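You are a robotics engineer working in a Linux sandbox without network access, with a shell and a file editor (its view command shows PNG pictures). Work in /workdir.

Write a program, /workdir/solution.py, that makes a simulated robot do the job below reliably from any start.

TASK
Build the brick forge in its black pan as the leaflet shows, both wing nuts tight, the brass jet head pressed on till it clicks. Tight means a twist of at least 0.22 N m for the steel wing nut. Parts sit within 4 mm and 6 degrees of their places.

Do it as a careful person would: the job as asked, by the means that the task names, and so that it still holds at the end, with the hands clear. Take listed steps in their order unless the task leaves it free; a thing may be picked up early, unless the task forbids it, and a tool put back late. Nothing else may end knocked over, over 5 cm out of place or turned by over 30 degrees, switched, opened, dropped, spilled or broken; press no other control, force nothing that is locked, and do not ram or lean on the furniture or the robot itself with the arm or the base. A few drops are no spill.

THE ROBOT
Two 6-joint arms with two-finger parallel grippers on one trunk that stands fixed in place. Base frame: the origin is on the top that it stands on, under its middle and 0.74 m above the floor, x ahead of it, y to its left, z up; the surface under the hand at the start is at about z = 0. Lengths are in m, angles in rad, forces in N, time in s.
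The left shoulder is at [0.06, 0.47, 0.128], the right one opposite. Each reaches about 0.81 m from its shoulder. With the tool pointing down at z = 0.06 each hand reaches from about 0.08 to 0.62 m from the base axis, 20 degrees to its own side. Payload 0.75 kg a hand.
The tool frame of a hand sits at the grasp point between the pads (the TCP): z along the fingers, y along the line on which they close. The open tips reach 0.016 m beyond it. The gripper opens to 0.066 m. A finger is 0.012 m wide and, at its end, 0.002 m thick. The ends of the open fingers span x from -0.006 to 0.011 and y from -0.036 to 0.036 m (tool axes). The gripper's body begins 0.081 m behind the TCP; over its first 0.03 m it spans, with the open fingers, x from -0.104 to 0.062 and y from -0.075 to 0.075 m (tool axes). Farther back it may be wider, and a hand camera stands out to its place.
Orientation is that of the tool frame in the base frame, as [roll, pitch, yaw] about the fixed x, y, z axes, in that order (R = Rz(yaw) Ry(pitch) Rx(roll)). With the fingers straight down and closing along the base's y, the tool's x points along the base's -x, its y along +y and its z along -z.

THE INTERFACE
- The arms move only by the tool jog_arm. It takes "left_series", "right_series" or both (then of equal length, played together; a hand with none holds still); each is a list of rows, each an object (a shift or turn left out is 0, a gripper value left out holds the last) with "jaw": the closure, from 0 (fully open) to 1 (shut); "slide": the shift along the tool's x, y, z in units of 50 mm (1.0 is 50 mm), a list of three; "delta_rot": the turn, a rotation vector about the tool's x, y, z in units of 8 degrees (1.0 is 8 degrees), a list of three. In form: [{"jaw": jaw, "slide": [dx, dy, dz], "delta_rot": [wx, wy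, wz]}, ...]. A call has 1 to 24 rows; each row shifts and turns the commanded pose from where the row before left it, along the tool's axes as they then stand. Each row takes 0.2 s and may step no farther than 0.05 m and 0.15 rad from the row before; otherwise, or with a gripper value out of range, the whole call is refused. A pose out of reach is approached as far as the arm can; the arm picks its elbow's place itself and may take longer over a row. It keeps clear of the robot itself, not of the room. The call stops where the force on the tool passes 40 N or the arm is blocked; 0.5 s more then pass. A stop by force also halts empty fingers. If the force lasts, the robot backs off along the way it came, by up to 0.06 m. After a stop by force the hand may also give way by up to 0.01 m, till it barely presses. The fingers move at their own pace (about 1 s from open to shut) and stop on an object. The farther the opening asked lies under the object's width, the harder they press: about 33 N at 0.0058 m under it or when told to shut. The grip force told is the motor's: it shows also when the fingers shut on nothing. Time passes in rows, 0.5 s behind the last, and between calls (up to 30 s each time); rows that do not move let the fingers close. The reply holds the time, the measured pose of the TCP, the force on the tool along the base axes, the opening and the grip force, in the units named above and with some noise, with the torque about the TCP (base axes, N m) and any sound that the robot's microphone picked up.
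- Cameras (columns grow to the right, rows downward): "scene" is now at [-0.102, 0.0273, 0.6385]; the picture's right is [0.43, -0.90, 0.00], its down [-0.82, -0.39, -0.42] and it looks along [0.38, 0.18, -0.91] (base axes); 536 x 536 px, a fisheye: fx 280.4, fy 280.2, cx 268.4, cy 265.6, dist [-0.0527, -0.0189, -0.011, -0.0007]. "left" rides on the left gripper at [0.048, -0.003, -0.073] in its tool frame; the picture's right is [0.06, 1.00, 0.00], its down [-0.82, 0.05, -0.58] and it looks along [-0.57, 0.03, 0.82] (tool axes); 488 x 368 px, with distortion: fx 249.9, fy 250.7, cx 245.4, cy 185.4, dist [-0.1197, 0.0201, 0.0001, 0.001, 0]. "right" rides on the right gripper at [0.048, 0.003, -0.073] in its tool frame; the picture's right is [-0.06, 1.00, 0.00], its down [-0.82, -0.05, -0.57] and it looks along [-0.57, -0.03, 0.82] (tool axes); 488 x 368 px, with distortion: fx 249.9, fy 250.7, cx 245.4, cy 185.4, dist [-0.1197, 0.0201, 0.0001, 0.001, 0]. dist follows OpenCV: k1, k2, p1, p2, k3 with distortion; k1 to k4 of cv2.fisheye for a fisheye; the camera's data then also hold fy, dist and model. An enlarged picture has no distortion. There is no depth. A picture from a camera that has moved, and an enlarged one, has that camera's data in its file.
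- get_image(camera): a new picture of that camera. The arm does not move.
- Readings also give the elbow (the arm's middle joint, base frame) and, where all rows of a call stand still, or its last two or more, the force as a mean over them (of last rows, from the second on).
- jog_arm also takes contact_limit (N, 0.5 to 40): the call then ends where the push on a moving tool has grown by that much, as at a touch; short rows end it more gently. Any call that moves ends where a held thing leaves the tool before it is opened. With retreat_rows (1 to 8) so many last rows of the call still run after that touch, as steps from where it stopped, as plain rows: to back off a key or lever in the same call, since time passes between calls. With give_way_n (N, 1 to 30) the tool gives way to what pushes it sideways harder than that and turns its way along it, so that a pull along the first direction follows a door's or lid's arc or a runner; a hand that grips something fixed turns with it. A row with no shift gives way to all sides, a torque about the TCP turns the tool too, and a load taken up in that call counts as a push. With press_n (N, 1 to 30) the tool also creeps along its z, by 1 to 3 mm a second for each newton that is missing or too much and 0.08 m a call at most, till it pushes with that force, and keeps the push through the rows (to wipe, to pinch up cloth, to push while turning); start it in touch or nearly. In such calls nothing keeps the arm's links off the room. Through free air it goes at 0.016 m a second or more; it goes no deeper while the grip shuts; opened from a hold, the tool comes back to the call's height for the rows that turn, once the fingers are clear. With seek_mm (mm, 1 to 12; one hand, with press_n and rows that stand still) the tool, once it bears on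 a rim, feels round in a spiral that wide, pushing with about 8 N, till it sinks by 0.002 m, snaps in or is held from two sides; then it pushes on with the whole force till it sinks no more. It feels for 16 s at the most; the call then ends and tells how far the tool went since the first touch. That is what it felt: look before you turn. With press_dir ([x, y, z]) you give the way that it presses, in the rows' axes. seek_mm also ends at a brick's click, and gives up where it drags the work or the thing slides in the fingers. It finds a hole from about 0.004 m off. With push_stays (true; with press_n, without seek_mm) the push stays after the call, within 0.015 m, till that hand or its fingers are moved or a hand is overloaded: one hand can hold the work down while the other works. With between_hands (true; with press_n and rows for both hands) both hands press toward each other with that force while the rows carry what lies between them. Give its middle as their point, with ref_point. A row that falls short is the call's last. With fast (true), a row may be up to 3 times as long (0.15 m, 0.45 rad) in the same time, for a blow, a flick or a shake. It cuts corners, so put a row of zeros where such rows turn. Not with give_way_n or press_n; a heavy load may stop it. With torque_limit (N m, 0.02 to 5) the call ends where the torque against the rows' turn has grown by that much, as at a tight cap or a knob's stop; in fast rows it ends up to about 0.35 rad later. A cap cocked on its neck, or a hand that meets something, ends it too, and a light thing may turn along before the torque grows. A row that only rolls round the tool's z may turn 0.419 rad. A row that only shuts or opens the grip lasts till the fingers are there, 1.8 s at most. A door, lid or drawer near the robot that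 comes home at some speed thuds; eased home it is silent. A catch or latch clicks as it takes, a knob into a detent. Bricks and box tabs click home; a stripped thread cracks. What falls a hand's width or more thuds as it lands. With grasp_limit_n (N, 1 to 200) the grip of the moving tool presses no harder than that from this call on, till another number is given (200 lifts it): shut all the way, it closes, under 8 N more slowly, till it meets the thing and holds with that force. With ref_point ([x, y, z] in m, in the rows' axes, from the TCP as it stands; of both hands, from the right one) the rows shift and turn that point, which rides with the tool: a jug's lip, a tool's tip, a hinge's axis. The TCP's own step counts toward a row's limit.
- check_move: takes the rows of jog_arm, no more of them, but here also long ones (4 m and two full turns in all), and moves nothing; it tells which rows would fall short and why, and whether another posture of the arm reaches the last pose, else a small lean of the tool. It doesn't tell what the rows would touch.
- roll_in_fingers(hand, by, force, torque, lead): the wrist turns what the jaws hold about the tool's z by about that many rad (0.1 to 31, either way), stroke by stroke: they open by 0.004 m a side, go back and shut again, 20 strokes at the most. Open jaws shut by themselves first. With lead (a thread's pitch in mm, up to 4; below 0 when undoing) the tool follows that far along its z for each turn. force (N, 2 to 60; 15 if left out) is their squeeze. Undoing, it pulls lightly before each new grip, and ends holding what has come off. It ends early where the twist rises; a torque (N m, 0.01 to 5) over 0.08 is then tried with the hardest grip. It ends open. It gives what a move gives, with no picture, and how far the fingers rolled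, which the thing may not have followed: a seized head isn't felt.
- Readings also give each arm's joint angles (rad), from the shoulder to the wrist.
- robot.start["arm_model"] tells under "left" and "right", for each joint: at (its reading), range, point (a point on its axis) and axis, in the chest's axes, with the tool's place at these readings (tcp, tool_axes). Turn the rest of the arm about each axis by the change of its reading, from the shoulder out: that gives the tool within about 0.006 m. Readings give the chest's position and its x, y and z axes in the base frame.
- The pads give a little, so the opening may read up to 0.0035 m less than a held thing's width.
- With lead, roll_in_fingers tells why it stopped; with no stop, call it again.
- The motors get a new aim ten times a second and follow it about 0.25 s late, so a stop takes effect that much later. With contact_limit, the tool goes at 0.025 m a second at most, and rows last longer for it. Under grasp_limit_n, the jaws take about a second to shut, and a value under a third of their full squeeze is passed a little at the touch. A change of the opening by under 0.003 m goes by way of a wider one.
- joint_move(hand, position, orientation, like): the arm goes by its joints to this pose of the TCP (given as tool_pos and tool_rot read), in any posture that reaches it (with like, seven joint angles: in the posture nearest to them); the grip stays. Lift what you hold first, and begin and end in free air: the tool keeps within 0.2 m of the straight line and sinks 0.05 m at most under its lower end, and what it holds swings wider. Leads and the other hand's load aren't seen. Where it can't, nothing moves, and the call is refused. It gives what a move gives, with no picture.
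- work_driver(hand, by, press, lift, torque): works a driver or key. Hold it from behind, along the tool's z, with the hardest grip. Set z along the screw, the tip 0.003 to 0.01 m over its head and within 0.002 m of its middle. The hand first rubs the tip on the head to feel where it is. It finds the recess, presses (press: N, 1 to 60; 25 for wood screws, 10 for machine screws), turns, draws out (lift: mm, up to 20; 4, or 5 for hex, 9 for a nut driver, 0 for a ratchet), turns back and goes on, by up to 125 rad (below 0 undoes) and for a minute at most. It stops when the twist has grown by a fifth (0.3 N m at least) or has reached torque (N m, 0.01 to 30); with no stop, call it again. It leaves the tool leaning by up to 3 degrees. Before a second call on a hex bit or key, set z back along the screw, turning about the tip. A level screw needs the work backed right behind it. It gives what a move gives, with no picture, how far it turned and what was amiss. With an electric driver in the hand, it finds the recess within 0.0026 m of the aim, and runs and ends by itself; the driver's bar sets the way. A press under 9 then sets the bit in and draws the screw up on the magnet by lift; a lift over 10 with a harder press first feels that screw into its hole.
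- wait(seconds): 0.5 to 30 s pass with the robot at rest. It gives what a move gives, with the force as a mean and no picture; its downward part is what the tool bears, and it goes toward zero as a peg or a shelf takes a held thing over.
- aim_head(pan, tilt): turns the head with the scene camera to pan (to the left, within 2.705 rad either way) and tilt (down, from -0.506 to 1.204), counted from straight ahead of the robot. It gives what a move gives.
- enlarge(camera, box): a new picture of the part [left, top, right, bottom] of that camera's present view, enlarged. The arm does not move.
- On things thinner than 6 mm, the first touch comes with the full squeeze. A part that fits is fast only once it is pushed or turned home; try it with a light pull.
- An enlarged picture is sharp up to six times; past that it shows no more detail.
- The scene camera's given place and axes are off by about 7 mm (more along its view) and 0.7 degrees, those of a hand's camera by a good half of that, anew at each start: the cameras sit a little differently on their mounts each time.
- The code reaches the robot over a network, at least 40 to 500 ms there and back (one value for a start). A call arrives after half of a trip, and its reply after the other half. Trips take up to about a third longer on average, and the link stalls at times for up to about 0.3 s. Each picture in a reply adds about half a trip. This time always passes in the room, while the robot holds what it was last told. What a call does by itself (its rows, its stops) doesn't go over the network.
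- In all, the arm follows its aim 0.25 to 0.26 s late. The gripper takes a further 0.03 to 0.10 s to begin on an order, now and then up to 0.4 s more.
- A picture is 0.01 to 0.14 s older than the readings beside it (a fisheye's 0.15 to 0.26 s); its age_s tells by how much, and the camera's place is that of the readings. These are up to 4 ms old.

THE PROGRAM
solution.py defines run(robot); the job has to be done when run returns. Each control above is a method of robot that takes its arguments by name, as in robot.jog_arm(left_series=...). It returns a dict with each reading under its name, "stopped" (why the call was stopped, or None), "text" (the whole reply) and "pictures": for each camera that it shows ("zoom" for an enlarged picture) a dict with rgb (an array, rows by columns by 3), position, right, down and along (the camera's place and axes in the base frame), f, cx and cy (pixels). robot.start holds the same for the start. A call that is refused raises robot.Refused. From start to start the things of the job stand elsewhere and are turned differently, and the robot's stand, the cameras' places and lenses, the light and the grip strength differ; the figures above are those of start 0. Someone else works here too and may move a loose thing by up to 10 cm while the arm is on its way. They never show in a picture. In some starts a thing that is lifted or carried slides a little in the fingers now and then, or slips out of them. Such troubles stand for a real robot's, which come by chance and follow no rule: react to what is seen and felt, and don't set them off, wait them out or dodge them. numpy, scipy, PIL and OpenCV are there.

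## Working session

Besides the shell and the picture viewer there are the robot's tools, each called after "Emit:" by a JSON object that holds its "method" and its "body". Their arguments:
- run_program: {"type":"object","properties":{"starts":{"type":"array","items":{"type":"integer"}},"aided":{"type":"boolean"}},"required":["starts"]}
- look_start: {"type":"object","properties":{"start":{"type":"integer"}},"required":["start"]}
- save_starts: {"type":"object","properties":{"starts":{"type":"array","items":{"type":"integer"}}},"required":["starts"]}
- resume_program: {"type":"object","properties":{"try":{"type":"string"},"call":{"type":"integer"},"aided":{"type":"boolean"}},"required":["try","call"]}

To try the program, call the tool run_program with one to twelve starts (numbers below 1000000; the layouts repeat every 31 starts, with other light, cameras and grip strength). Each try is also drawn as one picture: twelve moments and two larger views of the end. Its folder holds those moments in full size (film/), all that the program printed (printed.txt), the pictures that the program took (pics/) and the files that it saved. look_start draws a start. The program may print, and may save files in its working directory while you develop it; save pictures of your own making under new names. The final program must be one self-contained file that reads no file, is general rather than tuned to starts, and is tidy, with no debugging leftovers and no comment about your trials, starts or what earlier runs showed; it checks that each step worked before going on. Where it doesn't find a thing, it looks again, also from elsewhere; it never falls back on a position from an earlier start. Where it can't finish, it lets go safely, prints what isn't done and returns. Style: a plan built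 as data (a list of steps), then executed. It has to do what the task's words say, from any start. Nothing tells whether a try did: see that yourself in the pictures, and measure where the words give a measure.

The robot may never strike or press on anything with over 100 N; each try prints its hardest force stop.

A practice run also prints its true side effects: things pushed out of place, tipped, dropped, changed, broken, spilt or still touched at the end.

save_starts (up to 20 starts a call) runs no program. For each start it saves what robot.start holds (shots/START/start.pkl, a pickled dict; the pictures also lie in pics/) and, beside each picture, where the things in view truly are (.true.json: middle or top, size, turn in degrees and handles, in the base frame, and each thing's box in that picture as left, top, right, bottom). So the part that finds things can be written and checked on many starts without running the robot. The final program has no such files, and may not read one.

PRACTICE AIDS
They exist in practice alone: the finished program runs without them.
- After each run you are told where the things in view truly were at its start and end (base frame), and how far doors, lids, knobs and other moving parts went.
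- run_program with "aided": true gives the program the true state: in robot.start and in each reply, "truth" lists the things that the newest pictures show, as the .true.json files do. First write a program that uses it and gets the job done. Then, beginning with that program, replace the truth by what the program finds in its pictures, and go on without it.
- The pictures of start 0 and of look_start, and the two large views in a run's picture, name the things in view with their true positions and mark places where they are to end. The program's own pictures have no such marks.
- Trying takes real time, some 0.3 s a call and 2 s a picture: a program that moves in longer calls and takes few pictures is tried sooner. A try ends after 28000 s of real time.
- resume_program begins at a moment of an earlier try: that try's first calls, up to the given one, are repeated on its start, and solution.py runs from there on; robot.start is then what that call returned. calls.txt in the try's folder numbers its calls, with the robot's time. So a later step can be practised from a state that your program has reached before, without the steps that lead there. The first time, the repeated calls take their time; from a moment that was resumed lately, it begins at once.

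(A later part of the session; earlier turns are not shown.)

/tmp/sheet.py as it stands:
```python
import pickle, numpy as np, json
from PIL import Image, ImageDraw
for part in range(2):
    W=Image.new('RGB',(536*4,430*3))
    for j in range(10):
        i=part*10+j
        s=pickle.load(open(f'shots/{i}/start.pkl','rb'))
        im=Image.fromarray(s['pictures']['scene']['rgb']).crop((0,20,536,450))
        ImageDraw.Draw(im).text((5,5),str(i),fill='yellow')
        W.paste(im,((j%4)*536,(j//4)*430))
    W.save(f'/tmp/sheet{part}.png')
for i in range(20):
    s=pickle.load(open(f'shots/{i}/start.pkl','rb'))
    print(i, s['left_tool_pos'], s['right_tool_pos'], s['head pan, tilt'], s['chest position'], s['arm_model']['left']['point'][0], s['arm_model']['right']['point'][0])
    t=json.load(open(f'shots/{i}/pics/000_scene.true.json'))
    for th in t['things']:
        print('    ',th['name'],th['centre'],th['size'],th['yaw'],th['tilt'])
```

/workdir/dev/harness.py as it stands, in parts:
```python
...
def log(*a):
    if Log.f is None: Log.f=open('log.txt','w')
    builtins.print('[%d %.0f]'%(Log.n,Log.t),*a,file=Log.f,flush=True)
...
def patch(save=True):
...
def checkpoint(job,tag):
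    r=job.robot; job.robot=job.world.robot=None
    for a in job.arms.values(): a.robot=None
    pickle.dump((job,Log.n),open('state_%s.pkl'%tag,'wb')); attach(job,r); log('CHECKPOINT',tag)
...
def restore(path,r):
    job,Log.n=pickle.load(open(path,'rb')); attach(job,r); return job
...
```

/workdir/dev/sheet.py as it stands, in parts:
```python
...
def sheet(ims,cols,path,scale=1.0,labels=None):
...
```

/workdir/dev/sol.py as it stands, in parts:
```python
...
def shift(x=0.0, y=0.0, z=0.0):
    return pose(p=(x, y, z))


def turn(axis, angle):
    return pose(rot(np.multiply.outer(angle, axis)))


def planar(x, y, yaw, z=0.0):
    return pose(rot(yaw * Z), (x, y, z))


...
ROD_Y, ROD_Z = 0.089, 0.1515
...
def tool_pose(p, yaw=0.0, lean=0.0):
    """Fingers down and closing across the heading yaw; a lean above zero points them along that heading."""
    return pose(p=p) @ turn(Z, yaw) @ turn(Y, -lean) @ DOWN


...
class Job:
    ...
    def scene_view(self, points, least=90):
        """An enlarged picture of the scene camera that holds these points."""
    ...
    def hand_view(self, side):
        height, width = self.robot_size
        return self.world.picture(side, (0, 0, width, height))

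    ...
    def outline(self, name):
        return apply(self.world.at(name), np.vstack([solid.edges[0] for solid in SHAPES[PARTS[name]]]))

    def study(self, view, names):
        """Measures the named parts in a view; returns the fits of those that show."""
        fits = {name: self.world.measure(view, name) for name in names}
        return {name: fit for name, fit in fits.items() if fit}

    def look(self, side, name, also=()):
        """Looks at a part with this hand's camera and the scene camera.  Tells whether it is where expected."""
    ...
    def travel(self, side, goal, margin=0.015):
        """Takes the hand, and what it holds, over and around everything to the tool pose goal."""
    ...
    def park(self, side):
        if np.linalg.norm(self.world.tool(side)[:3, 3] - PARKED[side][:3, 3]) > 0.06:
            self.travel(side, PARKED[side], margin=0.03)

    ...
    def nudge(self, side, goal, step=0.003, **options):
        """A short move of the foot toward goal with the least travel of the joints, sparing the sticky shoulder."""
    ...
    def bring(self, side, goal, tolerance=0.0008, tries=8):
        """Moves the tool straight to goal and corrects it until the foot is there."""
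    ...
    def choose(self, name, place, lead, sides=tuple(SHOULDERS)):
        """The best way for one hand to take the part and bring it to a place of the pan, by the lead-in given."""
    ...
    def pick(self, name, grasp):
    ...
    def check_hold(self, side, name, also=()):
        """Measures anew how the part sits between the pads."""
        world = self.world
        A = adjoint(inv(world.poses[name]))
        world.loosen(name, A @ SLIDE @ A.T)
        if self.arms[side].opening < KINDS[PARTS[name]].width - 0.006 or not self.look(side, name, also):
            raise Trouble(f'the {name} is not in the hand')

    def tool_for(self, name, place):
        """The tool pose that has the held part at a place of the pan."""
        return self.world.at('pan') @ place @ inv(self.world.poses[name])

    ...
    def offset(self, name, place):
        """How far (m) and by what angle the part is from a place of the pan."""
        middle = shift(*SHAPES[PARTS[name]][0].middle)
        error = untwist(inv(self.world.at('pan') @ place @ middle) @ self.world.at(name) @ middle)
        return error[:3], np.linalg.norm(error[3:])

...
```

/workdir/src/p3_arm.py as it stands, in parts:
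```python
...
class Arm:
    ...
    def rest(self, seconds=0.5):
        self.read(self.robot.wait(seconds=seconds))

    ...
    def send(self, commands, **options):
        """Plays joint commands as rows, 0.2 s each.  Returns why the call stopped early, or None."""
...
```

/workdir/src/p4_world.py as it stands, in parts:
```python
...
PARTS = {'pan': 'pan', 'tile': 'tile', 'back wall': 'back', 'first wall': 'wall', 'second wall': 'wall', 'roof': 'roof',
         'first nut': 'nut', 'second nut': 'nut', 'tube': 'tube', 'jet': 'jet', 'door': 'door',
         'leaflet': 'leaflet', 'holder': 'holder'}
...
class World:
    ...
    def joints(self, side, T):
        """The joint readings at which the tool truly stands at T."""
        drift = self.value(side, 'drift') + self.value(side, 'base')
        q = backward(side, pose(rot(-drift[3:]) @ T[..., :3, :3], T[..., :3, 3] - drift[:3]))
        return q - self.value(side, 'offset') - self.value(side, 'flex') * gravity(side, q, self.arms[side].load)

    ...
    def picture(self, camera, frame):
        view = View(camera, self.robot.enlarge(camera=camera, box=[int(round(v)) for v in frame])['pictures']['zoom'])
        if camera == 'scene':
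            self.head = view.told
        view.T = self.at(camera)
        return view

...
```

```bash
cd /workdir; cat src/p7_job.py
```

```text
# ---------------------------------------------------------------- the job

# width between the pads, heights of the TCP over the part's foot, shifts along the part, mass, turns that leave it the same
Kind = namedtuple('Kind', 'width grip_z shifts mass symmetry')
KINDS = dict(tile=Kind(0.052, 0.026, (0,), 0.2, 2), back=Kind(0.032, 0.075, (0,), 0.25, 2),
             wall=Kind(0.032, 0.075, (0, -0.008, -0.016), 0.3, 2), door=Kind(0.032, 0.054, (0,), 0.1, 2),
             roof=Kind(0.0284, 0.048, (0,), 0.45, 2), nut=Kind(0.0188, 0.0185, (0,), 0.03, 2),
             tube=Kind(0.021, 0.097, (0,), 0.1, 12), jet=Kind(0.03, 0.024, (0,), 0.1, 12))
Grasp = namedtuple('Grasp', 'cost side tool goal')      # the tool's pose in the part's frame; the part's in the pan's
HOVER = 0.06
PARKED = {side: tool_pose(p + (0.22, 0.04 * np.sign(p[1]), 0.19), np.sign(p[1]) * 0.18) for side, p in SHOULDERS.items()}
ON_TABLE = spread(np.array([3, 3, 0.2]), np.array([0.1, 0.1, 2]))
SLIDE = spread(np.array([4, 0.2, 4]), np.array([0.7, 5, 1.0]))


class Job:
    def __init__(self, robot):
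        self.robot, self.world = robot, World(robot)
        self.arms, self.lens = self.world.arms, robot.start['pictures']['scene']
        self.placed = ['pan']

    # ---- looking

    def scene_view(self, points, least=90):
        """An enlarged picture of the scene camera that holds these points."""
        lens, Q = self.lens, apply(inv(self.world.at('scene')), points)
        angle = np.arctan2(np.hypot(Q[:, 0], Q[:, 1]), Q[:, 2])
        radius = lens['f'] * angle * np.polyval(np.r_[lens['dist'][::-1], 1], angle ** 2)
        pixels = unit(Q[:, :2]) * radius[:, None] + (lens['cx'], lens['cy'])
        middle, half = (pixels.max(0) + pixels.min(0)) / 2, max(np.ptp(pixels, axis=0).max() + 12, least) / 2
        return self.world.picture('scene', np.r_[middle - half, middle + half])

    def hand_view(self, side):
        height, width = self.robot_size
        return self.world.picture(side, (0, 0, width, height))

    robot_size = (368, 488)

    def outline(self, name):
        return apply(self.world.at(name), np.vstack([solid.edges[0] for solid in SHAPES[PARTS[name]]]))

    def study(self, view, names):
        """Measures the named parts in a view; returns the fits of those that show."""
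        fits = {name: self.world.measure(view, name) for name in names}
        return {name: fit for name, fit in fits.items() if fit}

    def look(self, side, name, also=()):
        """Looks at a part with this hand's camera and the scene camera.  Tells whether it is where expected."""
        fixed = [other for other in self.placed if other != name]
        fits = [self.study(self.hand_view(side), fixed + [name]).get(name)]
        view = self.scene_view(np.vstack([self.outline(n) for n in (name, *also)]))
        fits.append(self.study(view, fixed + [name]).get(name))
        fits = [fit for fit in fits if fit]
        return bool(fits) and sum(fit.count * (fit.share - 0.5) for fit in fits) > 0

    def calibrate(self, side):
        """Learns the errors of an arm and its camera from looks at the pan and at its own fingers."""
        centre = self.world.at('pan')[:3, 3]
        bearing = np.arctan2(*(centre - SHOULDERS[side])[1::-1])
        for swing, lean in ((-70, 0), (0, 15), (70, 0)):
            yaw = bearing + swing * DEG
            p = centre - rot(bearing * Z) @ X * 0.09 - rot(yaw * Z) @ X * 0.07 + 0.2 * Z
            self.travel(side, tool_pose(p, yaw, lean * DEG), margin=0.04)
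            self.study(self.hand_view(side), self.placed)

    # ---- moving

    def obstacles(self, side, but=()):
        other = next(key for key in self.arms if key != side)
        return [(np.eye(4), TRUNK)] + self.world.part_solids(but) + self.world.hand_solids(other)

    def held(self, side):
        return [name for name, holder in self.world.holder.items() if holder == side]

    def carried_points(self, side):
        return np.vstack([finger_points(self.arms[side].opening), PALM_SKIN]
                         + [apply(self.world.poses[name], SKINS[PARTS[name]]) for name in self.held(side)])

    def follow(self, side, Ts, **options):
        stopped = self.arms[side].follow(self.world.joints(side, Ts), **options)
        if stopped and not options:
            raise Trouble(f'the {side} arm was stopped: {stopped}')
        return stopped

    def travel(self, side, goal, margin=0.015):
        """Takes the hand, and what it holds, over and around everything to the tool pose goal."""
        held, start = self.held(side), self.world.tool(side)
        for room in (margin, margin / 2):
            terrain = Terrain(self.obstacles(side, held), room)
            legs = route(side, start, goal, self.carried_points(side), terrain, room, 0 if held else 0.15)
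            if legs:
                break
        else:
            raise Trouble(f'no way for the {side} hand')
        for leg in legs:
            if np.abs(leg[-1] - self.world.tool(side)).max() > 0.004 or len(leg) > 2:
                self.follow(side, leg)

    def park(self, side):
        if np.linalg.norm(self.world.tool(side)[:3, 3] - PARKED[side][:3, 3]) > 0.06:
            self.travel(side, PARKED[side], margin=0.03)

    def foot(self, side):
        """Points in the tool's frame that matter most when the hand goes down: the held part's foot, or the fingertips."""
        for name in self.held(side):
            x, y, _ = SHAPES[PARTS[name]][0].half
            return apply(self.world.poses[name], [(a * x, b * y, 0) for a in (-0.8, 0.8) for b in (-0.8, 0.8)])
        return np.array([(x, y, 0.01) for x in (-0.02, 0.02) for y in (-0.02, 0.02)])

    def miss(self, side, goal):
        """How far the foot is from its place at the tool pose goal; height counts less."""
        foot = self.foot(side)
        return np.linalg.norm((apply(goal, foot) - apply(self.world.tool(side), foot)) * (1, 1, 0.3), axis=1).max()

    def nudge(self, side, goal, step=0.003, **options):
        """A short move of the foot toward goal with the least travel of the joints, sparing the sticky shoulder."""
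        arm, T, frames = self.arms[side], self.world.tool(side), self.world.links(side)[0]
        here, there = apply(T, self.foot(side)), apply(goal, self.foot(side))
        weights = np.r_[np.tile((0.5, 0.5, 0.3), 4), np.full(3, 0.06)]
        A = weights[:, None] * np.vstack([screws(frames, p)[:3] for p in here] + [screws(frames, 0 * Z)[3:]])
        b = weights * np.r_[(there - here).ravel(), rotvec(goal[:3, :3] @ T[:3, :3].T)]
        damping = np.full(6, 0.02 ** 2)
        change = np.linalg.solve(A.T @ A + np.diag(damping), A.T @ b)
        if -0.3 * DEG < change[1] * arm.way[1] < 0:
            damping[1] = 1e3
            change = np.linalg.solve(A.T @ A + np.diag(damping), A.T @ b)
        rows = int(np.abs(there - here).max() / step) + 1
        return arm.follow(np.linspace(arm.q, arm.q + change, rows + 1)[1:], **options)

    def bring(self, side, goal, tolerance=0.0008, tries=8):
        """Moves the tool straight to goal and corrects it until the foot is there."""
        if np.abs(goal - self.world.tool(side)).max() > 0.012:
            self.follow(side, line(self.world.tool(side), goal, 0.01))
        for _ in range(tries):
            if self.miss(side, goal) < tolerance:
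                return
            if self.nudge(side, goal):
                raise Trouble(f'the {side} arm met something')

    # ---- picking and placing

    def grasps(self, name):
        """Tool poses in the part's frame, each with a cost."""
        kind, spec = PARTS[name], KINDS[PARTS[name]]
        yaws = np.arange(0, 360, 30 if kind in ('roof', 'tube', 'jet') else 180) * DEG
        leans = np.array([0, 10, 20, 27, 34, 41, -15, -27, -34]) * DEG
        return [(abs(lean) + (lean < 0) * 0.5 - 15 * dx, turn(Z, yaw) @ tool_pose((dx * np.sign(lean), 0, spec.grip_z), 0, lean))
                for yaw in yaws for lean in leans for dx in spec.shifts]

    def rate(self, side, Ts, opening, obstacles):
        """Cost of standing at each tool pose: it grows near obstacles and limits, and is infinite at them."""
        q, cost = backward(side, Ts), np.full(len(Ts), np.inf)
        k = np.flatnonzero(within_reach(side, Ts))
        if len(k):
            gap = np.minimum(clearance(Ts[k], finger_points(opening), obstacles),
                             clearance(Ts[k], PALM_SKIN, obstacles) - 0.006)
            cost[k] = (np.where(gap < 0.001, np.inf, np.maximum(0.01 - gap, 0) * 150)
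                       + np.maximum(0.75 - q[k, 2], 0) * 3 + np.maximum(np.abs(q[k, 5]) - 2.5, 0))
        return cost

    def choose(self, name, place, lead, sides=tuple(SHOULDERS)):
        """The best way for one hand to take the part and bring it to a place of the pan, by the lead-in given."""
        world, spec, options = self.world, KINDS[PARTS[name]], []
        costs, tools = map(np.array, zip(*self.grasps(name)))
        source, pan = world.at(name), world.at('pan')
        for side in sides:
            obstacles = [(np.eye(4), TRUNK)] + world.part_solids([name])
            taking = costs + np.max([self.rate(side, source @ tools @ shift(z=-back), min(spec.width + 0.02, OPEN), obstacles)
                                     for back in (0, HOVER)], 0)
            k = np.flatnonzero(np.isfinite(taking))
            for i in range(spec.symmetry if len(k) else 0):
                spin = turn(Z, 2 * np.pi * i / spec.symmetry)
                stops = [pan @ place @ spin @ tools[k], pan @ lead @ place @ spin @ tools[k]]
                total = taking[k] + np.max([self.rate(side, Ts, spec.width + 0.008, obstacles)
                                            for Ts in stops + [stops[0] @ shift(z=-0.04)]], 0)
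                options += [Grasp(c, side, tools[j], place @ spin) for c, j in zip(total, k) if np.isfinite(c)]
        options.sort(key=lambda grasp: grasp.cost)
        terrain = Terrain([(np.eye(4), TRUNK)] + world.part_solids([name]), 0.009)
        for grasp in options[:12]:
            points = np.vstack([finger_points(spec.width), PALM_SKIN, apply(inv(grasp.tool), SKINS[PARTS[name]])])
            if route(grasp.side, source @ grasp.tool, pan @ lead @ grasp.goal @ grasp.tool, points, terrain, 0.009):
                return grasp
        return None

    def pick(self, name, grasp):
        world, side, spec = self.world, grasp.side, KINDS[PARTS[name]]
        arm = self.arms[side]
        for other in self.arms:
            if other != side:
                self.park(other)
        arm.grip(min(spec.width + 0.02, OPEN))
        self.travel(side, world.at(name) @ grasp.tool @ shift(z=-HOVER))
        if not self.look(side, name):
            raise Trouble(f'the {name} is not where it was')
        for back, tolerance in ((0.045, 0.002), (0.015, 0.0015), (0, 0.001)):
            self.bring(side, world.at(name) @ grasp.tool @ shift(z=-back), tolerance)
        arm.grip(0)
        arm.rest()
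        if not -0.005 < arm.opening - spec.width < 0.003:
            raise Trouble(f'the fingers did not close on the {name}')
        world.hand_over(name, side)
        world.loosen(name, spread(1.2, 1.0))
        arm.load = spec.mass
        self.follow(side, line(world.tool(side), shift(z=0.015) @ world.tool(side), 0.005))
        self.check_hold(side, name)

    def check_hold(self, side, name, also=()):
        """Measures anew how the part sits between the pads."""
        world = self.world
        A = adjoint(inv(world.poses[name]))
        world.loosen(name, A @ SLIDE @ A.T)
        if self.arms[side].opening < KINDS[PARTS[name]].width - 0.006 or not self.look(side, name, also):
            raise Trouble(f'the {name} is not in the hand')

    def tool_for(self, name, place):
        """The tool pose that has the held part at a place of the pan."""
        return self.world.at('pan') @ place @ inv(self.world.poses[name])

    def release(self, side, name, back=0.05):
        world, arm = self.world, self.arms[side]
        arm.grip(KINDS[PARTS[name]].width + 0.008)
        arm.rest()
        world.hand_over(name, None)
        world.loosen(name, spread(2, 2))
        arm.load = 0
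        self.follow(side, line(world.tool(side), world.tool(side) @ shift(z=-back), 0.008))

    def offset(self, name, place):
        """How far (m) and by what angle the part is from a place of the pan."""
        middle = shift(*SHAPES[PARTS[name]][0].middle)
        error = untwist(inv(self.world.at('pan') @ place @ middle) @ self.world.at(name) @ middle)
        return error[:3], np.linalg.norm(error[3:])

    def set_in(self, name, place, lead, touch):
        """Picks a part and lowers it into its place, whose rim it would first meet at the height touch over it."""
        grasp = self.choose(name, place, lead)
        if not grasp:
            raise Trouble(f'no grasp on the {name}')
        side, goal = grasp.side, grasp.goal
        self.pick(name, grasp)
        self.travel(side, self.tool_for(name, lead @ goal))
        self.check_hold(side, name, ['pan'])
        self.bring(side, self.tool_for(name, lead @ goal), 0.002)
        self.bring(side, self.tool_for(name, shift(z=touch + 0.01) @ goal), 0.001)
        self.look(side, name, ['pan'])
        self.bring(side, self.tool_for(name, shift(z=touch + 0.004) @ goal), 0.0006)
        self.follow(side, line(self.world.tool(side), self.tool_for(name, shift(z=-0.002) @ goal), 0.003), free=False)
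        print(name, 'down', self.offset(name, goal))
        self.release(side, name)
        seen = self.look(side, name, ['pan'])
        print(name, 'left', seen, self.offset(name, goal))
        self.placed.append(name)
```

```bash
cd /workdir; cat dev/build.sh dev/dv.py dev/harness.py dev/run_first5.py dev/t4.py dev/sheet.py
```

```text
#!/bin/bash
cd /workdir/src; cat p[0-9]*.py > /workdir/dev/sol.py
"""development helpers"""
import pickle,time,json,glob,os
import numpy as np, cv2
from sheet import sheet
import sol
from sol import *
np.set_printoptions(precision=2,suppress=True,linewidth=200)
KIND={'orange hearth tile':('tile',90),'back wall brick':('back',0),'long wall brick':('wall',90),'orange door brick':('door',0),'forge roof':('roof',90),'burner tube':('tube',0),'steel wing nut':('nut',0),'brass jet head':('jet',0),'leaflet':('leaflet',90)}
def truth_poses(truth):
    out=[]
    for t in truth:
        k,a=KIND[t['name']]; out.append((k,planar(*t['centre'][:2],(t['yaw']+a)*DEG,t['foot_top_z'][0]),t))
    return out
def put_truth(w,truth,cov=None):
    for k,T,t in truth_poses(truth):
        n=next(n for n in PARTS if PARTS[n]==k and n not in w.poses); w.put(n,T,spread(np.array([3,3,.2]),np.array([.1,.1,2])) if cov is None else cov)
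def overlay(w,v,names=None,sc=2,hands=True,gamma=.75):
    im=cv2.resize((255*(v.rgb/255.)**gamma).astype(np.uint8),None,fx=sc,fy=sc,interpolation=cv2.INTER_CUBIC)
    def dots(px,c):
        for u in px:
            x,y=np.round((u+.5)*sc-.5).astype(int); im[y:y+1+(sc>1),x:x+1+(sc>1)]=c
    for n in names or w.poses:
        dots(v.edges(w.at(n),SHAPES[PARTS[n]],w.scene(v.camera,[n]),400).pixels,(0,255,255))
    if hands:
        g=np.mgrid[0:v.size[1]:2,0:v.size[0]:2][::-1].reshape(2,-1).T
        d,o,c=v.cast(g.astype(float),[x for s in w.arms for x in w.arm_solids(s,v.camera)])
        o=o.reshape(len(range(0,v.size[1],2)),-1); e=np.zeros(o.shape,bool); e[1:]|=o[1:]!=o[:-1]; e[:,1:]|=o[:,1:]!=o[:,:-1]
        dots(np.maximum(g[e.ravel()]-.5,0),(255,0,255))
    return im
class Replay:
    def __init__(s,start): s.start=start
    def enlarge(s,**k): return s.next
"""wraps the robot for logging; saves overlays and job states"""
import sys; sys.path.insert(0,'/workdir/dev')
from dv import *
import builtins, traceback
class Log:
    f=None; n=0; t=0; recs=[]
def log(*a):
    if Log.f is None: Log.f=open('log.txt','w')
    builtins.print('[%d %.0f]'%(Log.n,Log.t),*a,file=Log.f,flush=True)
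sol.print=log
class Wrap:
    def __init__(s,robot): s._r=robot; s.start=robot.start; s.Refused=robot.Refused; s.truth=robot.start.get('truth')
    def __getattr__(s,name):
        f=getattr(s._r,name)
        def g(**k):
            r=f(**k); Log.n+=1; Log.t=r.get('time_s',Log.t)
            if r.get('truth'): s.truth=r['truth']
            if r.get('stopped'): log('STOPPED',r['stopped'])
            Log.recs.append((Log.n,name,k,{a:b for a,b in r.items() if a!='pictures'}))
            for ln in r['text'].split('\n'):
                if any(w in ln.lower() for w in ('sound','heard','click','thud','crack','short')): log('TEXT',ln[:200])
            return r
        return g
MM=np.r_[[1e3]*3,[1/DEG]*3]
def patch(save=True):
    study=Job.study
    def study2(s,view,names,*a,**k):
        w=s.world; before={n:inv(w.at(view.camera))@w.at(n) for n in names}; fits=study(s,view,names,*a,**k)
        log('look',view.camera,*['| %s %.2f/%d %s'%(n,f.share,f.count,(f.motion*MM).round(1).tolist() if f.share>.3 and np.abs(f.motion*MM).max()>1 else '') for n,f in fits.items()])
        if save: cv2.imwrite('v%04d.jpg'%Log.n,overlay(w,view,names,hands=False)[...,::-1])
        return fits
    Job.study=study2
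    follow=Arm.follow; Log.moves=[]
    def follow2(s,qs,free=True,**k):
        q0=s.q.copy(); r=follow(s,qs,free,**k)
        Log.moves.append(dict(n=Log.n,side=s.side,q0=q0,aim=np.array(qs)[-1],q=s.q.copy(),cmd=s.command.copy(),way=s.way.copy(),load=s.load,free=free,stop=r,bias=s.bias.copy(),rows=len(qs)))
        e=untwist(inv(pose(p=forward(s.side,s.q)[-1][:3,3]))@forward(s.side,qs[-1])[-1]@inv(pose(forward(s.side,s.q)[-1][:3,:3])))*MM
        log('  mv',s.side,len(qs),'err',e.round(1).tolist(),'F',s.force.tolist(),'' if free else 'contact'); return r
    Arm.follow=follow2
def checkpoint(job,tag):
    r=job.robot; job.robot=job.world.robot=None
    for a in job.arms.values(): a.robot=None
    pickle.dump((job,Log.n),open('state_%s.pkl'%tag,'wb')); attach(job,r); log('CHECKPOINT',tag)
def attach(job,r):
    job.robot=job.world.robot=r
    for a in job.arms.values(): a.robot=r
def restore(path,r):
    job,Log.n=pickle.load(open(path,'rb')); attach(job,r); return job
def guarded(f):
    def run(robot):
        t=time.process_time()
        try: f(Wrap(robot))
        except Exception: log(traceback.format_exc()); builtins.print(traceback.format_exc()[-600:])
        pickle.dump((Log.recs,getattr(Log,'moves',None)),open('recs.pkl','wb')); builtins.print('cpu %.0f sim %.0f calls %d'%(time.process_time()-t,Log.t,Log.n))
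    return run
def aided_start(robot):
    job=Job(robot); w=job.world
    put_truth(w,robot.start['truth'])
    return job
import sys; sys.path.insert(0,'/workdir/dev')
from harness import *
patch()
@guarded
def run(robot):
    job=aided_start(robot); w=job.world
    w.put('pan',planar(.3865,0,0),spread(np.array([8,8,.1]),np.array([.05,.05,2])))
    w.put('holder',planar(.235,-.36,0),ON_TABLE)
    robot.aim_head(pan=0,tilt=1.1)
    for s in job.arms: job.park(s)
    for b in ([183,120,353,290],[70,120,240,290],[296,120,466,290]):
        job.study(w.picture('scene',b),list(PARTS)[:11])
    for s in ('right','left'):
        job.calibrate(s)
        if s=='right': job.park(s)
    checkpoint(job,'cal')
    for name,place,lead,touch in (('tile',planar(-.0165,0,0,FLOOR_Z),shift(z=.028),.008),('back wall',planar(.0755,0,np.pi/2,FLOOR_Z),shift(z=.04),.016),
        ('first wall',planar(-.0165,-.0475,0,FLOOR_Z),shift(-.012,0,.04),.016),('second wall',planar(-.0165,.0475,0,FLOOR_Z),shift(-.012,0,.04),.016),
        ('roof',planar(0,0,0,ROOF_Z),shift(z=.035),.016)):
        job.set_in(name,place,lead,touch); checkpoint(job,name.replace(' ','_'))
from dv import *
st=pickle.load(open('/workdir/shots/0/start.pkl','rb')); R=Replay(st); job=Job(R); w=job.world
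put_truth(w,json.load(open('/workdir/shots/0/pics/000_scene.true.json'))['things']); w.put('pan',planar(.3865,0,0),ON_TABLE); w.put('holder',planar(.235,-.36,0),ON_TABLE)
print(len(finger_points(0)),len(PALM_SKIN),{k:len(v) for k,v in SKINS.items()})
for name,place,lead,touch in (('tile',planar(-.0165,0,0,FLOOR_Z),shift(z=.028),.008),('back wall',planar(.0755,0,np.pi/2,FLOOR_Z),shift(z=.04),.016),
        ('first wall',planar(-.0165,-.0475,0,FLOOR_Z),shift(-.012,0,.04),.016),('second wall',planar(-.0165,.0475,0,FLOOR_Z),shift(-.012,0,.04),.016),
        ('roof',planar(0,0,0,ROOF_Z),shift(z=.035),.016)):
    t=time.time(); g=job.choose(name,place,lead); print(name,time.time()-t,g and (g.cost,g.side,g.tool[:3,3],to_polar(g.side,w.at('pan')@g.goal@g.tool)[3:]/DEG))
    w.put(name,w.at('pan')@place,ON_TABLE)
import numpy as np, cv2
def sheet(ims,cols,path,scale=1.0,labels=None):
    ims=[cv2.resize(i,None,fx=scale,fy=scale,interpolation=cv2.INTER_AREA if scale<1 else cv2.INTER_CUBIC) if scale!=1 else i.copy() for i in ims]
    h=max(i.shape[0] for i in ims); w=max(i.shape[1] for i in ims); rows=-(-len(ims)//cols)
    W=np.zeros((h*rows,w*cols,3),np.uint8)
    for k,i in enumerate(ims):
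        i=np.ascontiguousarray(i)
        cv2.putText(i,str(labels[k] if labels else k),(3,14),0,0.5,(255,255,0),1)
        W[(k//cols)*h:(k//cols)*h+i.shape[0],(k%cols)*w:(k%cols)*w+i.shape[1]]=i
    cv2.imwrite(path,W[...,::-1])
```

View /workdir/start0/pics/000_scene.png

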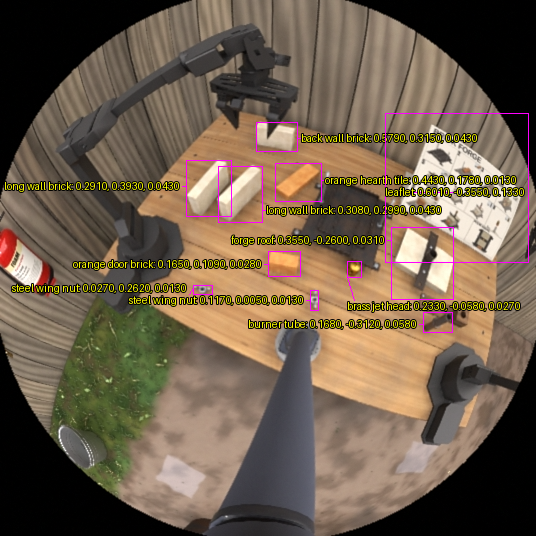

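```bash
cd /workdir; ls runs/009_start0 | head -80; ls pics | head -100; tail -40 runs/009_start0/log.txt; cat shots/0/pics/000_scene.true.json | head -c 3000
```

```text
calls.txt
film
film.png
log.txt
pics
printed.txt
recs.pkl
solution.py
state_back_wall.pkl
state_cal.pkl
state_first_wall.pkl
state_roof.pkl
state_second_wall.pkl
state_tile.pkl
v0005.jpg
v0006.jpg
v0007.jpg
v0011.jpg
v0014.jpg
v0017.jpg
v0024.jpg
v0028.jpg
v0031.jpg
v0035.jpg
v0036.jpg
v0043.jpg
v0044.jpg
v0048.jpg
v0049.jpg
v0053.jpg
v0054.jpg
v0066.jpg
v0067.jpg
v0073.jpg
v0074.jpg
v0081.jpg
v0082.jpg
v0086.jpg
v0087.jpg
v0097.jpg
v0098.jpg
v0110.jpg
v0111.jpg
v0117.jpg
v0118.jpg
v0125.jpg
v0126.jpg
v0130.jpg
v0131.jpg
v0142.jpg
v0143.jpg
v0155.jpg
v0156.jpg
v0162.jpg
v0163.jpg
v0171.jpg
v0172.jpg
v0176.jpg
v0177.jpg
v0185.jpg
v0186.jpg
v0198.jpg
v0199.jpg
v0209.jpg
v0210.jpg
v0222.jpg
v0223.jpg
v0227.jpg
v0228.jpg
v0234.jpg
v0235.jpg
v0247.jpg
v0248.jpg
[208 333]   mv right 4 err [-1.8, 1.3, -0.7, -0.0, -0.3, 0.3] F [-0.2, 0.3, 1.3] 
[209 333] look right | roof 0.88/142 [-0.2, -1.8, -0.7, -0.3, 0.1, 0.1]
[210 333] look scene | roof 0.78/171 
[211 335]   mv right 2 err [-0.0, -0.4, 0.6, 0.1, -0.1, 0.4] F [0.0, 1.1, 1.2] 
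[212 336]   mv right 3 err [0.8, 1.4, -0.1, -0.1, 0.0, -0.2] F [0.5, 0.4, 1.3] 
[213 337]   mv right 1 err [0.6, -1.2, -0.5, -0.1, 0.3, -0.2] F [-2.5, -2.3, 0.0] 
[214 338]   mv right 2 err [-0.9, -0.7, -0.8, 0.2, -0.1, 0.2] F [0.9, 0.9, 1.9] 
[215 339]   mv right 1 err [-0.3, 1.0, 0.7, 0.3, -0.2, 0.1] F [3.3, 4.0, -1.5] 
[216 340]   mv right 1 err [0.9, -0.5, -0.1, 0.0, 0.0, -0.1] F [2.7, 3.3, -1.0] 
[217 341]   mv right 1 err [-1.2, -0.2, -0.2, -0.5, 0.3, -0.1] F [-2.4, -2.8, -0.1] 
[218 341]   mv right 1 err [0.1, -0.1, -0.4, 0.0, 0.0, -0.0] F [-3.2, -3.7, -0.4] 
[221 345]   mv right 4 err [1.4, -0.1, 3.1, 0.3, -0.6, -0.2] F [0.8, -0.4, -9.6] 
[222 345] look right | roof 0.80/157 
[223 345] look scene | roof 0.82/190 
[224 349]   mv right 5 err [0.6, -0.3, 0.3, -0.0, -0.0, 0.1] F [1.2, 1.0, -9.2] 
[225 354]   mv right 20 err [-0.7, -0.0, -0.0, 0.2, 0.1, -0.3] F [-4.1, -8.2, -8.9] 
[226 355]   mv right 1 err [0.9, -0.3, 6.1, 0.6, -0.3, 0.2] F [7.2, 10.3, -3.5] 
[227 355] look right | roof 0.81/146 [0.5, 0.2, 0.5, 0.8, -1.5, 0.5]
[228 355] look scene | pan 0.79/289  | tile 0.52/88  | first wall 0.59/66  | second wall 0.59/65  | roof 0.66/170 
[229 358]   mv right 1 err [-0.1, 1.0, -9.5, -0.9, 0.7, -0.1] F [-4.6, -7.7, -8.9] 
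[230 359]   mv right 1 err [-0.2, 0.8, 0.7, 0.2, -0.2, -0.1] F [-4.7, -8.5, -10.3] 
[231 360]   mv right 1 err [1.2, -0.2, 6.1, 0.7, -0.1, -0.1] F [7.0, 11.3, -3.6] 
[232 360]   mv right 1 err [-1.5, -1.2, -8.2, -0.7, 0.5, -0.1] F [1.2, 2.4, -8.1] 
[233 361]   mv right 1 err [0.3, -0.1, 0.7, -0.0, -0.2, -0.0] F [1.3, 1.3, -4.8] 
[234 361] look right | roof 0.78/145 
[235 361] look scene | pan 0.78/292  | tile 0.34/87  | first wall 0.59/63  | second wall 0.59/64  | roof 0.64/179 
[236 364]   mv right 1 err [1.0, -0.2, 2.1, 0.1, -0.2, -0.1] F [6.5, 10.9, -4.3] 
[237 364]   mv right 1 err [-0.6, 1.2, -3.1, -0.0, 0.2, 0.5] F [1.5, 3.0, -8.3] 
[238 365]   mv right 1 err [-0.6, 0.8, 0.7, 0.0, 0.0, -0.4] F [0.6, 1.3, -3.6] 
[239 366]   mv right 1 err [-0.9, -1.0, -0.2, -0.1, 0.1, -0.0] F [-5.0, -8.7, -8.7] 
[240 367]   mv right 1 err [1.1, 1.2, 5.2, 0.8, -0.6, 0.1] F [6.8, 9.8, -3.8] 
[241 368]   mv right 1 err [-0.9, -2.3, -2.6, -0.5, 0.2, 0.1] F [3.1, 3.9, -6.3] 
[242 369]   mv right 1 err [0.3, 1.9, 2.5, 0.1, 0.1, -0.3] F [4.5, 7.5, -4.6] 
[243 371]   mv right 7 err [1.1, 0.3, -3.0, 0.2, 0.0, 0.1] F [0.7, 1.4, 1.2] contact
[243 371] roof down (array([-0., -0.,  0.]), np.float64(0.003950206671326063))
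[246 375]   mv right 7 err [0.8, 0.3, -7.9, -0.4, 0.4, 0.1] F [1.5, 0.9, -1.8] 
[247 375] look right | pan 0.72/15  | roof 0.86/142 [0.2, -2.5, -0.7, -0.3, 0.3, -0.4]
[248 375] look scene | pan 0.78/299  | tile 0.45/68  | first wall 0.54/38  | second wall 0.52/48  | roof 0.77/214 
[248 375] roof left True (array([ 0., -0.,  0.]), np.float64(0.016942730901800127))
[248 375] CHECKPOINT roof
{"time_s": 0.0, "things": [{"name": "orange hearth tile", "centre": [0.443, 0.178, 0.013], "size": [0.052, 0.15, 0.025], "yaw": 71.0, "tilt": 0, "foot_top_z": [0.0, 0.025], "box": [275, 163, 321, 201]}, {"name": "back wall brick", "centre": [0.579, 0.315, 0.043], "size": [0.126, 0.032, 0.085], "yaw": -83.0, "tilt": 0, "foot_top_z": [0.0, 0.085], "box": [256, 122, 297, 151]}, {"name": "long wall brick", "centre": [0.308, 0.299, 0.043], "size": [0.032, 0.15, 0.085], "yaw": -101.0, "tilt": 0, "foot_top_z": [0.0, 0.085], "box": [218, 166, 262, 222]}, {"name": "long wall brick", "centre": [0.291, 0.393, 0.043], "size": [0.032, 0.15, 0.085], "yaw": -93.0, "tilt": 0, "foot_top_z": [0.0, 0.085], "box": [186, 160, 231, 216]}, {"name": "orange door brick", "centre": [0.165, 0.109, 0.028], "size": [0.07, 0.032, 0.055], "yaw": 103.0, "tilt": 0, "foot_top_z": [0.0, 0.055], "box": [268, 251, 300, 276]}, {"name": "forge roof", "centre": [0.355, -0.26, 0.031], "size": [0.206, 0.183, 0.061], "yaw": 173.0, "tilt": 0, "foot_top_z": [0.0, 0.061], "box": [391, 227, 453, 299]}, {"name": "burner tube", "centre": [0.168, -0.312, 0.058], "size": [0.029, 0.029, 0.115], "yaw": -127.0, "tilt": 0, "foot_top_z": [0.0, 0.115], "box": [423, 312, 452, 332]}, {"name": "steel wing nut", "centre": [0.117, 0.005, 0.013], "size": [0.047, 0.019, 0.025], "yaw": 21.0, "tilt": 0, "foot_top_z": [0.0, 0.025], "box": [310, 290, 318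, 310]}, {"name": "steel wing nut", "centre": [0.027, 0.262, 0.013], "size": [0.047, 0.019, 0.025], "yaw": -72.0, "tilt": 0, "foot_top_z": [0.0, 0.025], "box": [193, 285, 212, 294]}, {"name": "brass jet head", "centre": [0.233, -0.058, 0.027], "size": [0.03, 0.03, 0.054], "yaw": -38.0, "tilt": 0, "foot_top_z": [0.0, 0.054], "box": [347, 261, 361, 277]}, {"name": "leaflet", "centre": [0.601, -0.355, 0.133], "size": [0.42, 0.193, 0.265], "yaw": -91.0, "tilt": 0, "foot_top_z": [0.0, 0.265], "box": [385, 113, 528, 262]}]}
```

View /workdir/runs/009_start0/film.png

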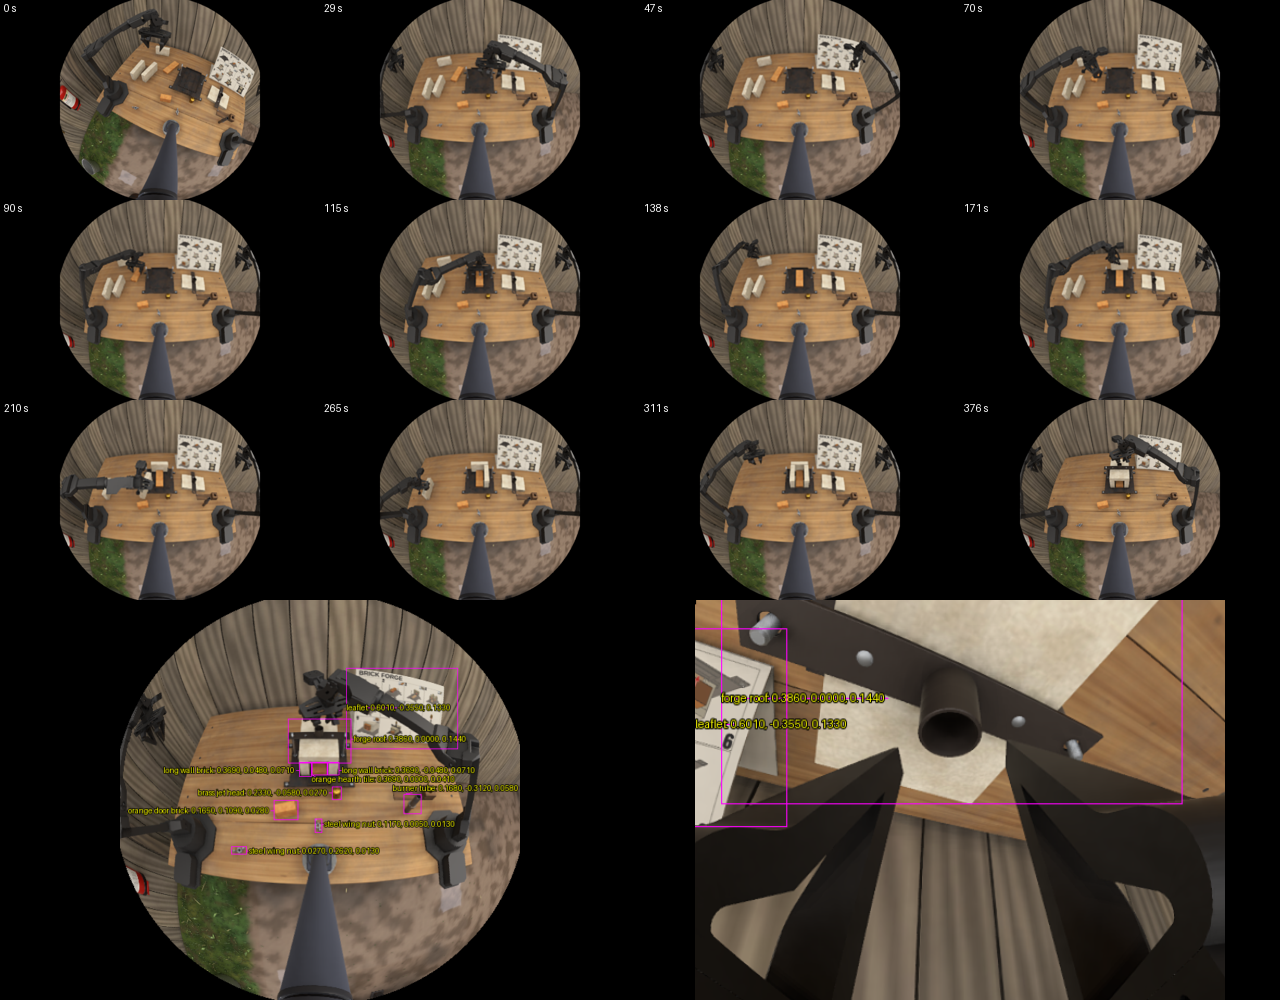

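```bash
cd /workdir; ls -la pics start0 start0/pics; ls runs/002_start0/pics | head -50; ls runs/009_start0/film; cat runs/009_start0/calls.txt | tail -5; cat runs/009_start0/printed.txt | tail -30
```

```text
pics:
total 8
drwxr-xr-x 2 agent agent 4096 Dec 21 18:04 .
drwxr-xr-x 8 agent agent 4096 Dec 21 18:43 ..

start0:
total 12
drwxr-xr-x 3 agent agent 4096 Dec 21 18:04 .
drwxr-xr-x 8 agent agent 4096 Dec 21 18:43 ..
drwxr-xr-x 2 agent agent 4096 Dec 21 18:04 pics

start0/pics:
total 860
drwxr-xr-x 2 agent agent   4096 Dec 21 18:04 .
drwxr-xr-x 3 agent agent   4096 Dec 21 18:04 ..
-rw-r--r-- 1 agent agent    275 Jan  1  1970 000_left.json
-rw-r--r-- 1 agent agent 221983 Jan  1  1970 000_left.png
-rw-r--r-- 1 agent agent    275 Jan  1  1970 000_right.json
-rw-r--r-- 1 agent agent 212100 Jan  1  1970 000_right.png
-rw-r--r-- 1 agent agent    276 Jan  1  1970 000_scene.json
-rw-r--r-- 1 agent agent 417922 Jan  1  1970 000_scene.png
000_left.json
000_left.png
000_right.json
000_right.png
000_scene.json
000_scene.png
002_scene.json
002_scene.png
003_zoom.json
003_zoom.png
004_zoom.json
004_zoom.png
006_scene.json
006_scene.png
007_zoom.json
007_zoom.png
00_0s.png
01_29s.png
02_47s.png
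03_70s.png
04_90s.png
05_115s.png
06_138s.png
07_171s.png
08_210s.png
09_265s.png
10_311s.png
11_376s.png
244 372.0 s jog_arm
245 373.1 s wait
246 375.1 s jog_arm
247 375.3 s enlarge
248 376.4 s enlarge
cpu 60 sim 375 calls 248
```

```bash
cd /workdir; python3 -c "
import cv2,glob
from sys import path; path.insert(0,'dev')
from sheet import sheet
ims=[cv2.imread(f)[...,::-1] for f in ['runs/002_start0/pics/003_zoom.png','runs/002_start0/pics/004_zoom.png','runs/002_start0/pics/007_zoom.png']]
sheet(ims,3,'/tmp/a.png')
"; ls runs/00[3-6]_start0/pics | tr '\n' ' '; ls /tmp/*.png | head -80
```

```text
runs/003_start0/pics: 000_left.json 000_left.png 000_right.json 000_right.png 000_scene.json 000_scene.png 002_zoom.json 002_zoom.png 003_zoom.json 003_zoom.png 004_zoom.json 004_zoom.png 005_zoom.json 005_zoom.png 006_zoom.json 006_zoom.png 007_zoom.json 007_zoom.png 008_zoom.json 008_zoom.png 009_zoom.json 009_zoom.png 010_zoom.json 010_zoom.png 012_zoom.json 012_zoom.png 013_zoom.json 013_zoom.png  runs/004_start0/pics: 000_left.json 000_left.png 000_right.json 000_right.png 000_scene.json 000_scene.png 050_left.json 050_left.png  runs/005_start0/pics: 000_left.json 000_left.png 000_right.json 000_right.png 000_scene.json 000_scene.png 005_scene.json 005_scene.png 006_zoom.json 006_zoom.png 007_zoom.json 007_zoom.png 008_zoom.json 008_zoom.png 009_zoom.json 009_zoom.png 010_zoom.json 010_zoom.png 011_zoom.json 011_zoom.png 012_zoom.json 012_zoom.png 013_zoom.json 013_zoom.png 017_left.json 017_left.png 018_zoom.json 018_zoom.png 021_left.json 021_left.png 022_zoom.json 022_zoom.png 026_left.json 026_left.png 027_zoom.json 027_zoom.png 030_left.json 030_left.png 031_zoom.json 031_zoom.png 035_left.json 035_left.png 036_zoom.json 036_zoom.png 039_left.json 039_left.png 040_zoom.json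 040_zoom.png 044_left.json 044_left.png 045_zoom.json 045_zoom.png 048_left.json 048_left.png 049_zoom.json 049_zoom.png 053_left.json 053_left.png 054_zoom.json 054_zoom.png 057_left.json 057_left.png 058_zoom.json 058_zoom.png 062_left.json 062_left.png 063_zoom.json 063_zoom.png 067_left.json 067_left.png 068_zoom.json 068_zoom.png 072_left.json 072_left.png 073_zoom.json 073_zoom.png 076_left.json 076_left.png 077_zoom.json 077_zoom.png 081_left.json 081_left.png 082_zoom.json 082_zoom.png 085_left.json 085_left.png 086_zoom.json 086_zoom.png 090_left.json 090_left.png 091_zoom.json 091_zoom.png 095_left.json 095_left.png 096_zoom.json 096_zoom.png 099_left.json 099_left.png 100_zoom.json 100_zoom.png 104_left.json 104_left.png 105_zoom.json 105_zoom.png 108_left.json 108_left.png 109_zoom.json 109_zoom.png 114_right.json 114_right.png 115_zoom.json 115_zoom.png 119_right.json 119_right.png 120_zoom.json 120_zoom.png 123_right.json 123_right.png 124_zoom.json 124_zoom.png 128_right.json 128_right.png 129_zoom.json 129_zoom.png 132_right.json 132_right.png 133_zoom.json 133_zoom.png 137_right.json 137_right.png 138_zoom.json 138_zoom.png 142_right.json 142_right.png 143_zoom.json 143_zoom.png 146_right.json 146_right.png 147_zoom.json 147_zoom.png 151_right.json 151_right.png 152_zoom.json 152_zoom.png 155_right.json 155_right.png 156_zoom.json 156_zoom.png  runs/006_start0/pics: 000_left.json 000_left.png 000_right.json 000_right.png 000_scene.json 000_scene.png 005_scene.json 005_scene.png 006_zoom.json 006_zoom.png 007_zoom.json 007_zoom.png 008_zoom.json 008_zoom.png 009_zoom.json 009_zoom.png 010_zoom.json 010_zoom.png 014_zoom.json 014_zoom.png 015_zoom.json 015_zoom.png 018_zoom.json 018_zoom.png 019_zoom.json 019_zoom.png 023_zoom.json 023_zoom.png 024_zoom.json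 024_zoom.png 028_left.json 028_left.png 029_zoom.json 029_zoom.png 030_zoom.json 030_zoom.png 032_left.json 032_left.png 033_zoom.json 033_zoom.png 034_zoom.json 034_zoom.png 036_left.json 036_left.png 037_zoom.json 037_zoom.png 038_zoom.json 038_zoom.png 041_left.json 041_left.png 042_zoom.json 042_zoom.png 043_zoom.json 043_zoom.png 047_left.json 047_left.png 048_zoom.json 048_zoom.png 054_left.json 054_left.png 055_zoom.json 055_zoom.png 061_left.json 061_left.png 062_zoom.json 062_zoom.png 068_left.json 068_left.png 069_zoom.json 069_zoom.png 077_right.json 077_right.png 078_zoom.json 078_zoom.png 084_right.json 084_right.png 085_zoom.json 085_zoom.png 091_right.json 091_right.png 092_zoom.json 092_zoom.png 098_right.json 098_right.png 099_zoom.json 099_zoom.png 105_right.json 105_right.png 106_zoom.json 106_zoom.png 112_right.json 112_right.png 113_zoom.json 113_zoom.png /tmp/a.png
/tmp/b.png
/tmp/sheet0.png
/tmp/sheet1.png
```

View /tmp/a.png

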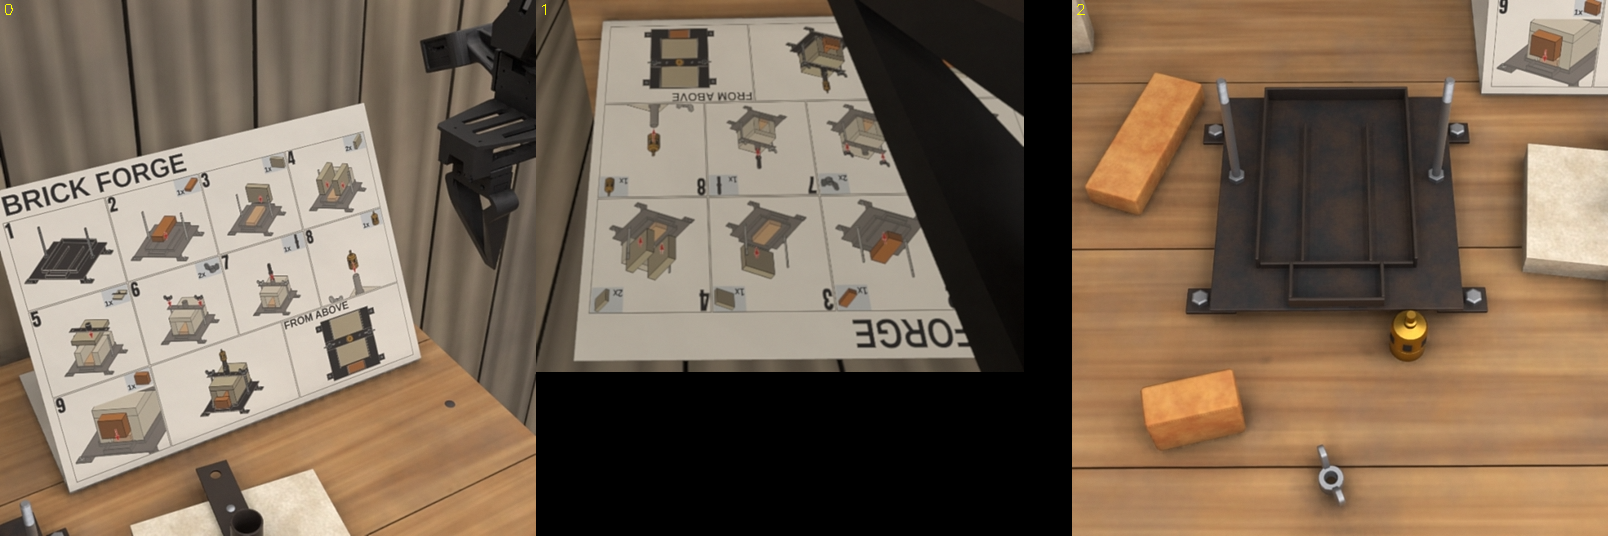

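```bash
cd /workdir; bash dev/build.sh; cat > solution.py <<'EOF'
import sys; sys.path.insert(0,'/workdir/dev')
from harness import *
patch()
def tr(robot,key):
    log('TRUTH',[(t['name'],t['centre'],t['yaw'],t['tilt'],t['foot_top_z']) for t in robot.truth if key in t['name']])
@guarded
def run(robot):
    job=restore('/workdir/runs/009_start0/state_roof.pkl',robot); w=job.world
    for a in job.arms.values():
        log(vars(a).keys()); a.rest()
    job.park('right')
    name='second nut'; side='left'; arm=job.arms[side]
    v=job.scene_view(np.vstack([job.outline(n) for n in ('first nut','second nut')])); job.study(v,['first nut','second nut']); tr(robot,'nut')
    job.grasps=lambda name:[(0,turn(Z,y)@tool_pose((0,0,.0195))) for y in (0,np.pi)]
    place=planar(0,ROD_Y,0,ROD_Z)
    g=job.choose(name,place,shift(z=.02)); log(g)
    job.pick(name,g); tr(robot,'nut')
    v=w.picture(side,(150,80,340,224)); job.study(v,[name])
    checkpoint(job,'nutheld')
    T=job.tool_for(name,shift(z=.02)@place); q=w.joints(side,T)
    place=place@turn(Z,q[5]+2.7); log('q',w.joints(side,job.tool_for(name,place)))
    job.travel(side,job.tool_for(name,shift(z=.02)@place))
    job.check_hold(side,name,['pan'])
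    job.bring(side,job.tool_for(name,shift(z=.008)@place),.001)
    job.look(side,name,['pan']); tr(robot,'nut')
    v=w.picture(side,(150,80,340,224)); job.study(v,[name,'pan','roof'])
    job.bring(side,job.tool_for(name,shift(z=.003)@place),.0006)
    job.look(side,name,['pan']); tr(robot,'nut'); log('off',job.offset(name,place)[0]*1e3)
    job.place=place
    checkpoint(job,'nutover')
    for z in (0,-.002,-.004,-.006):
        job.nudge(side,job.tool_for(name,shift(z=z)@place),free=False); log('off',job.offset(name,place)[0]*1e3)
    job.look(side,name,['pan']); tr(robot,'nut'); log('off',job.offset(name,place)[0]*1e3)
    checkpoint(job,'nuton')
    for k in range(4):
        arm.send([arm.command+np.r_[0,0,0,0,0,1.3]]); log('turn',arm.q[5],arm.force,arm.torque,arm.opening,job.offset(name,place)[0]*1e3)
        job.study(job.hand_view(side),[name,'pan','roof']); tr(robot,'nut')
    checkpoint(job,'nutturned')
EOF
```

```text
(no output)
```

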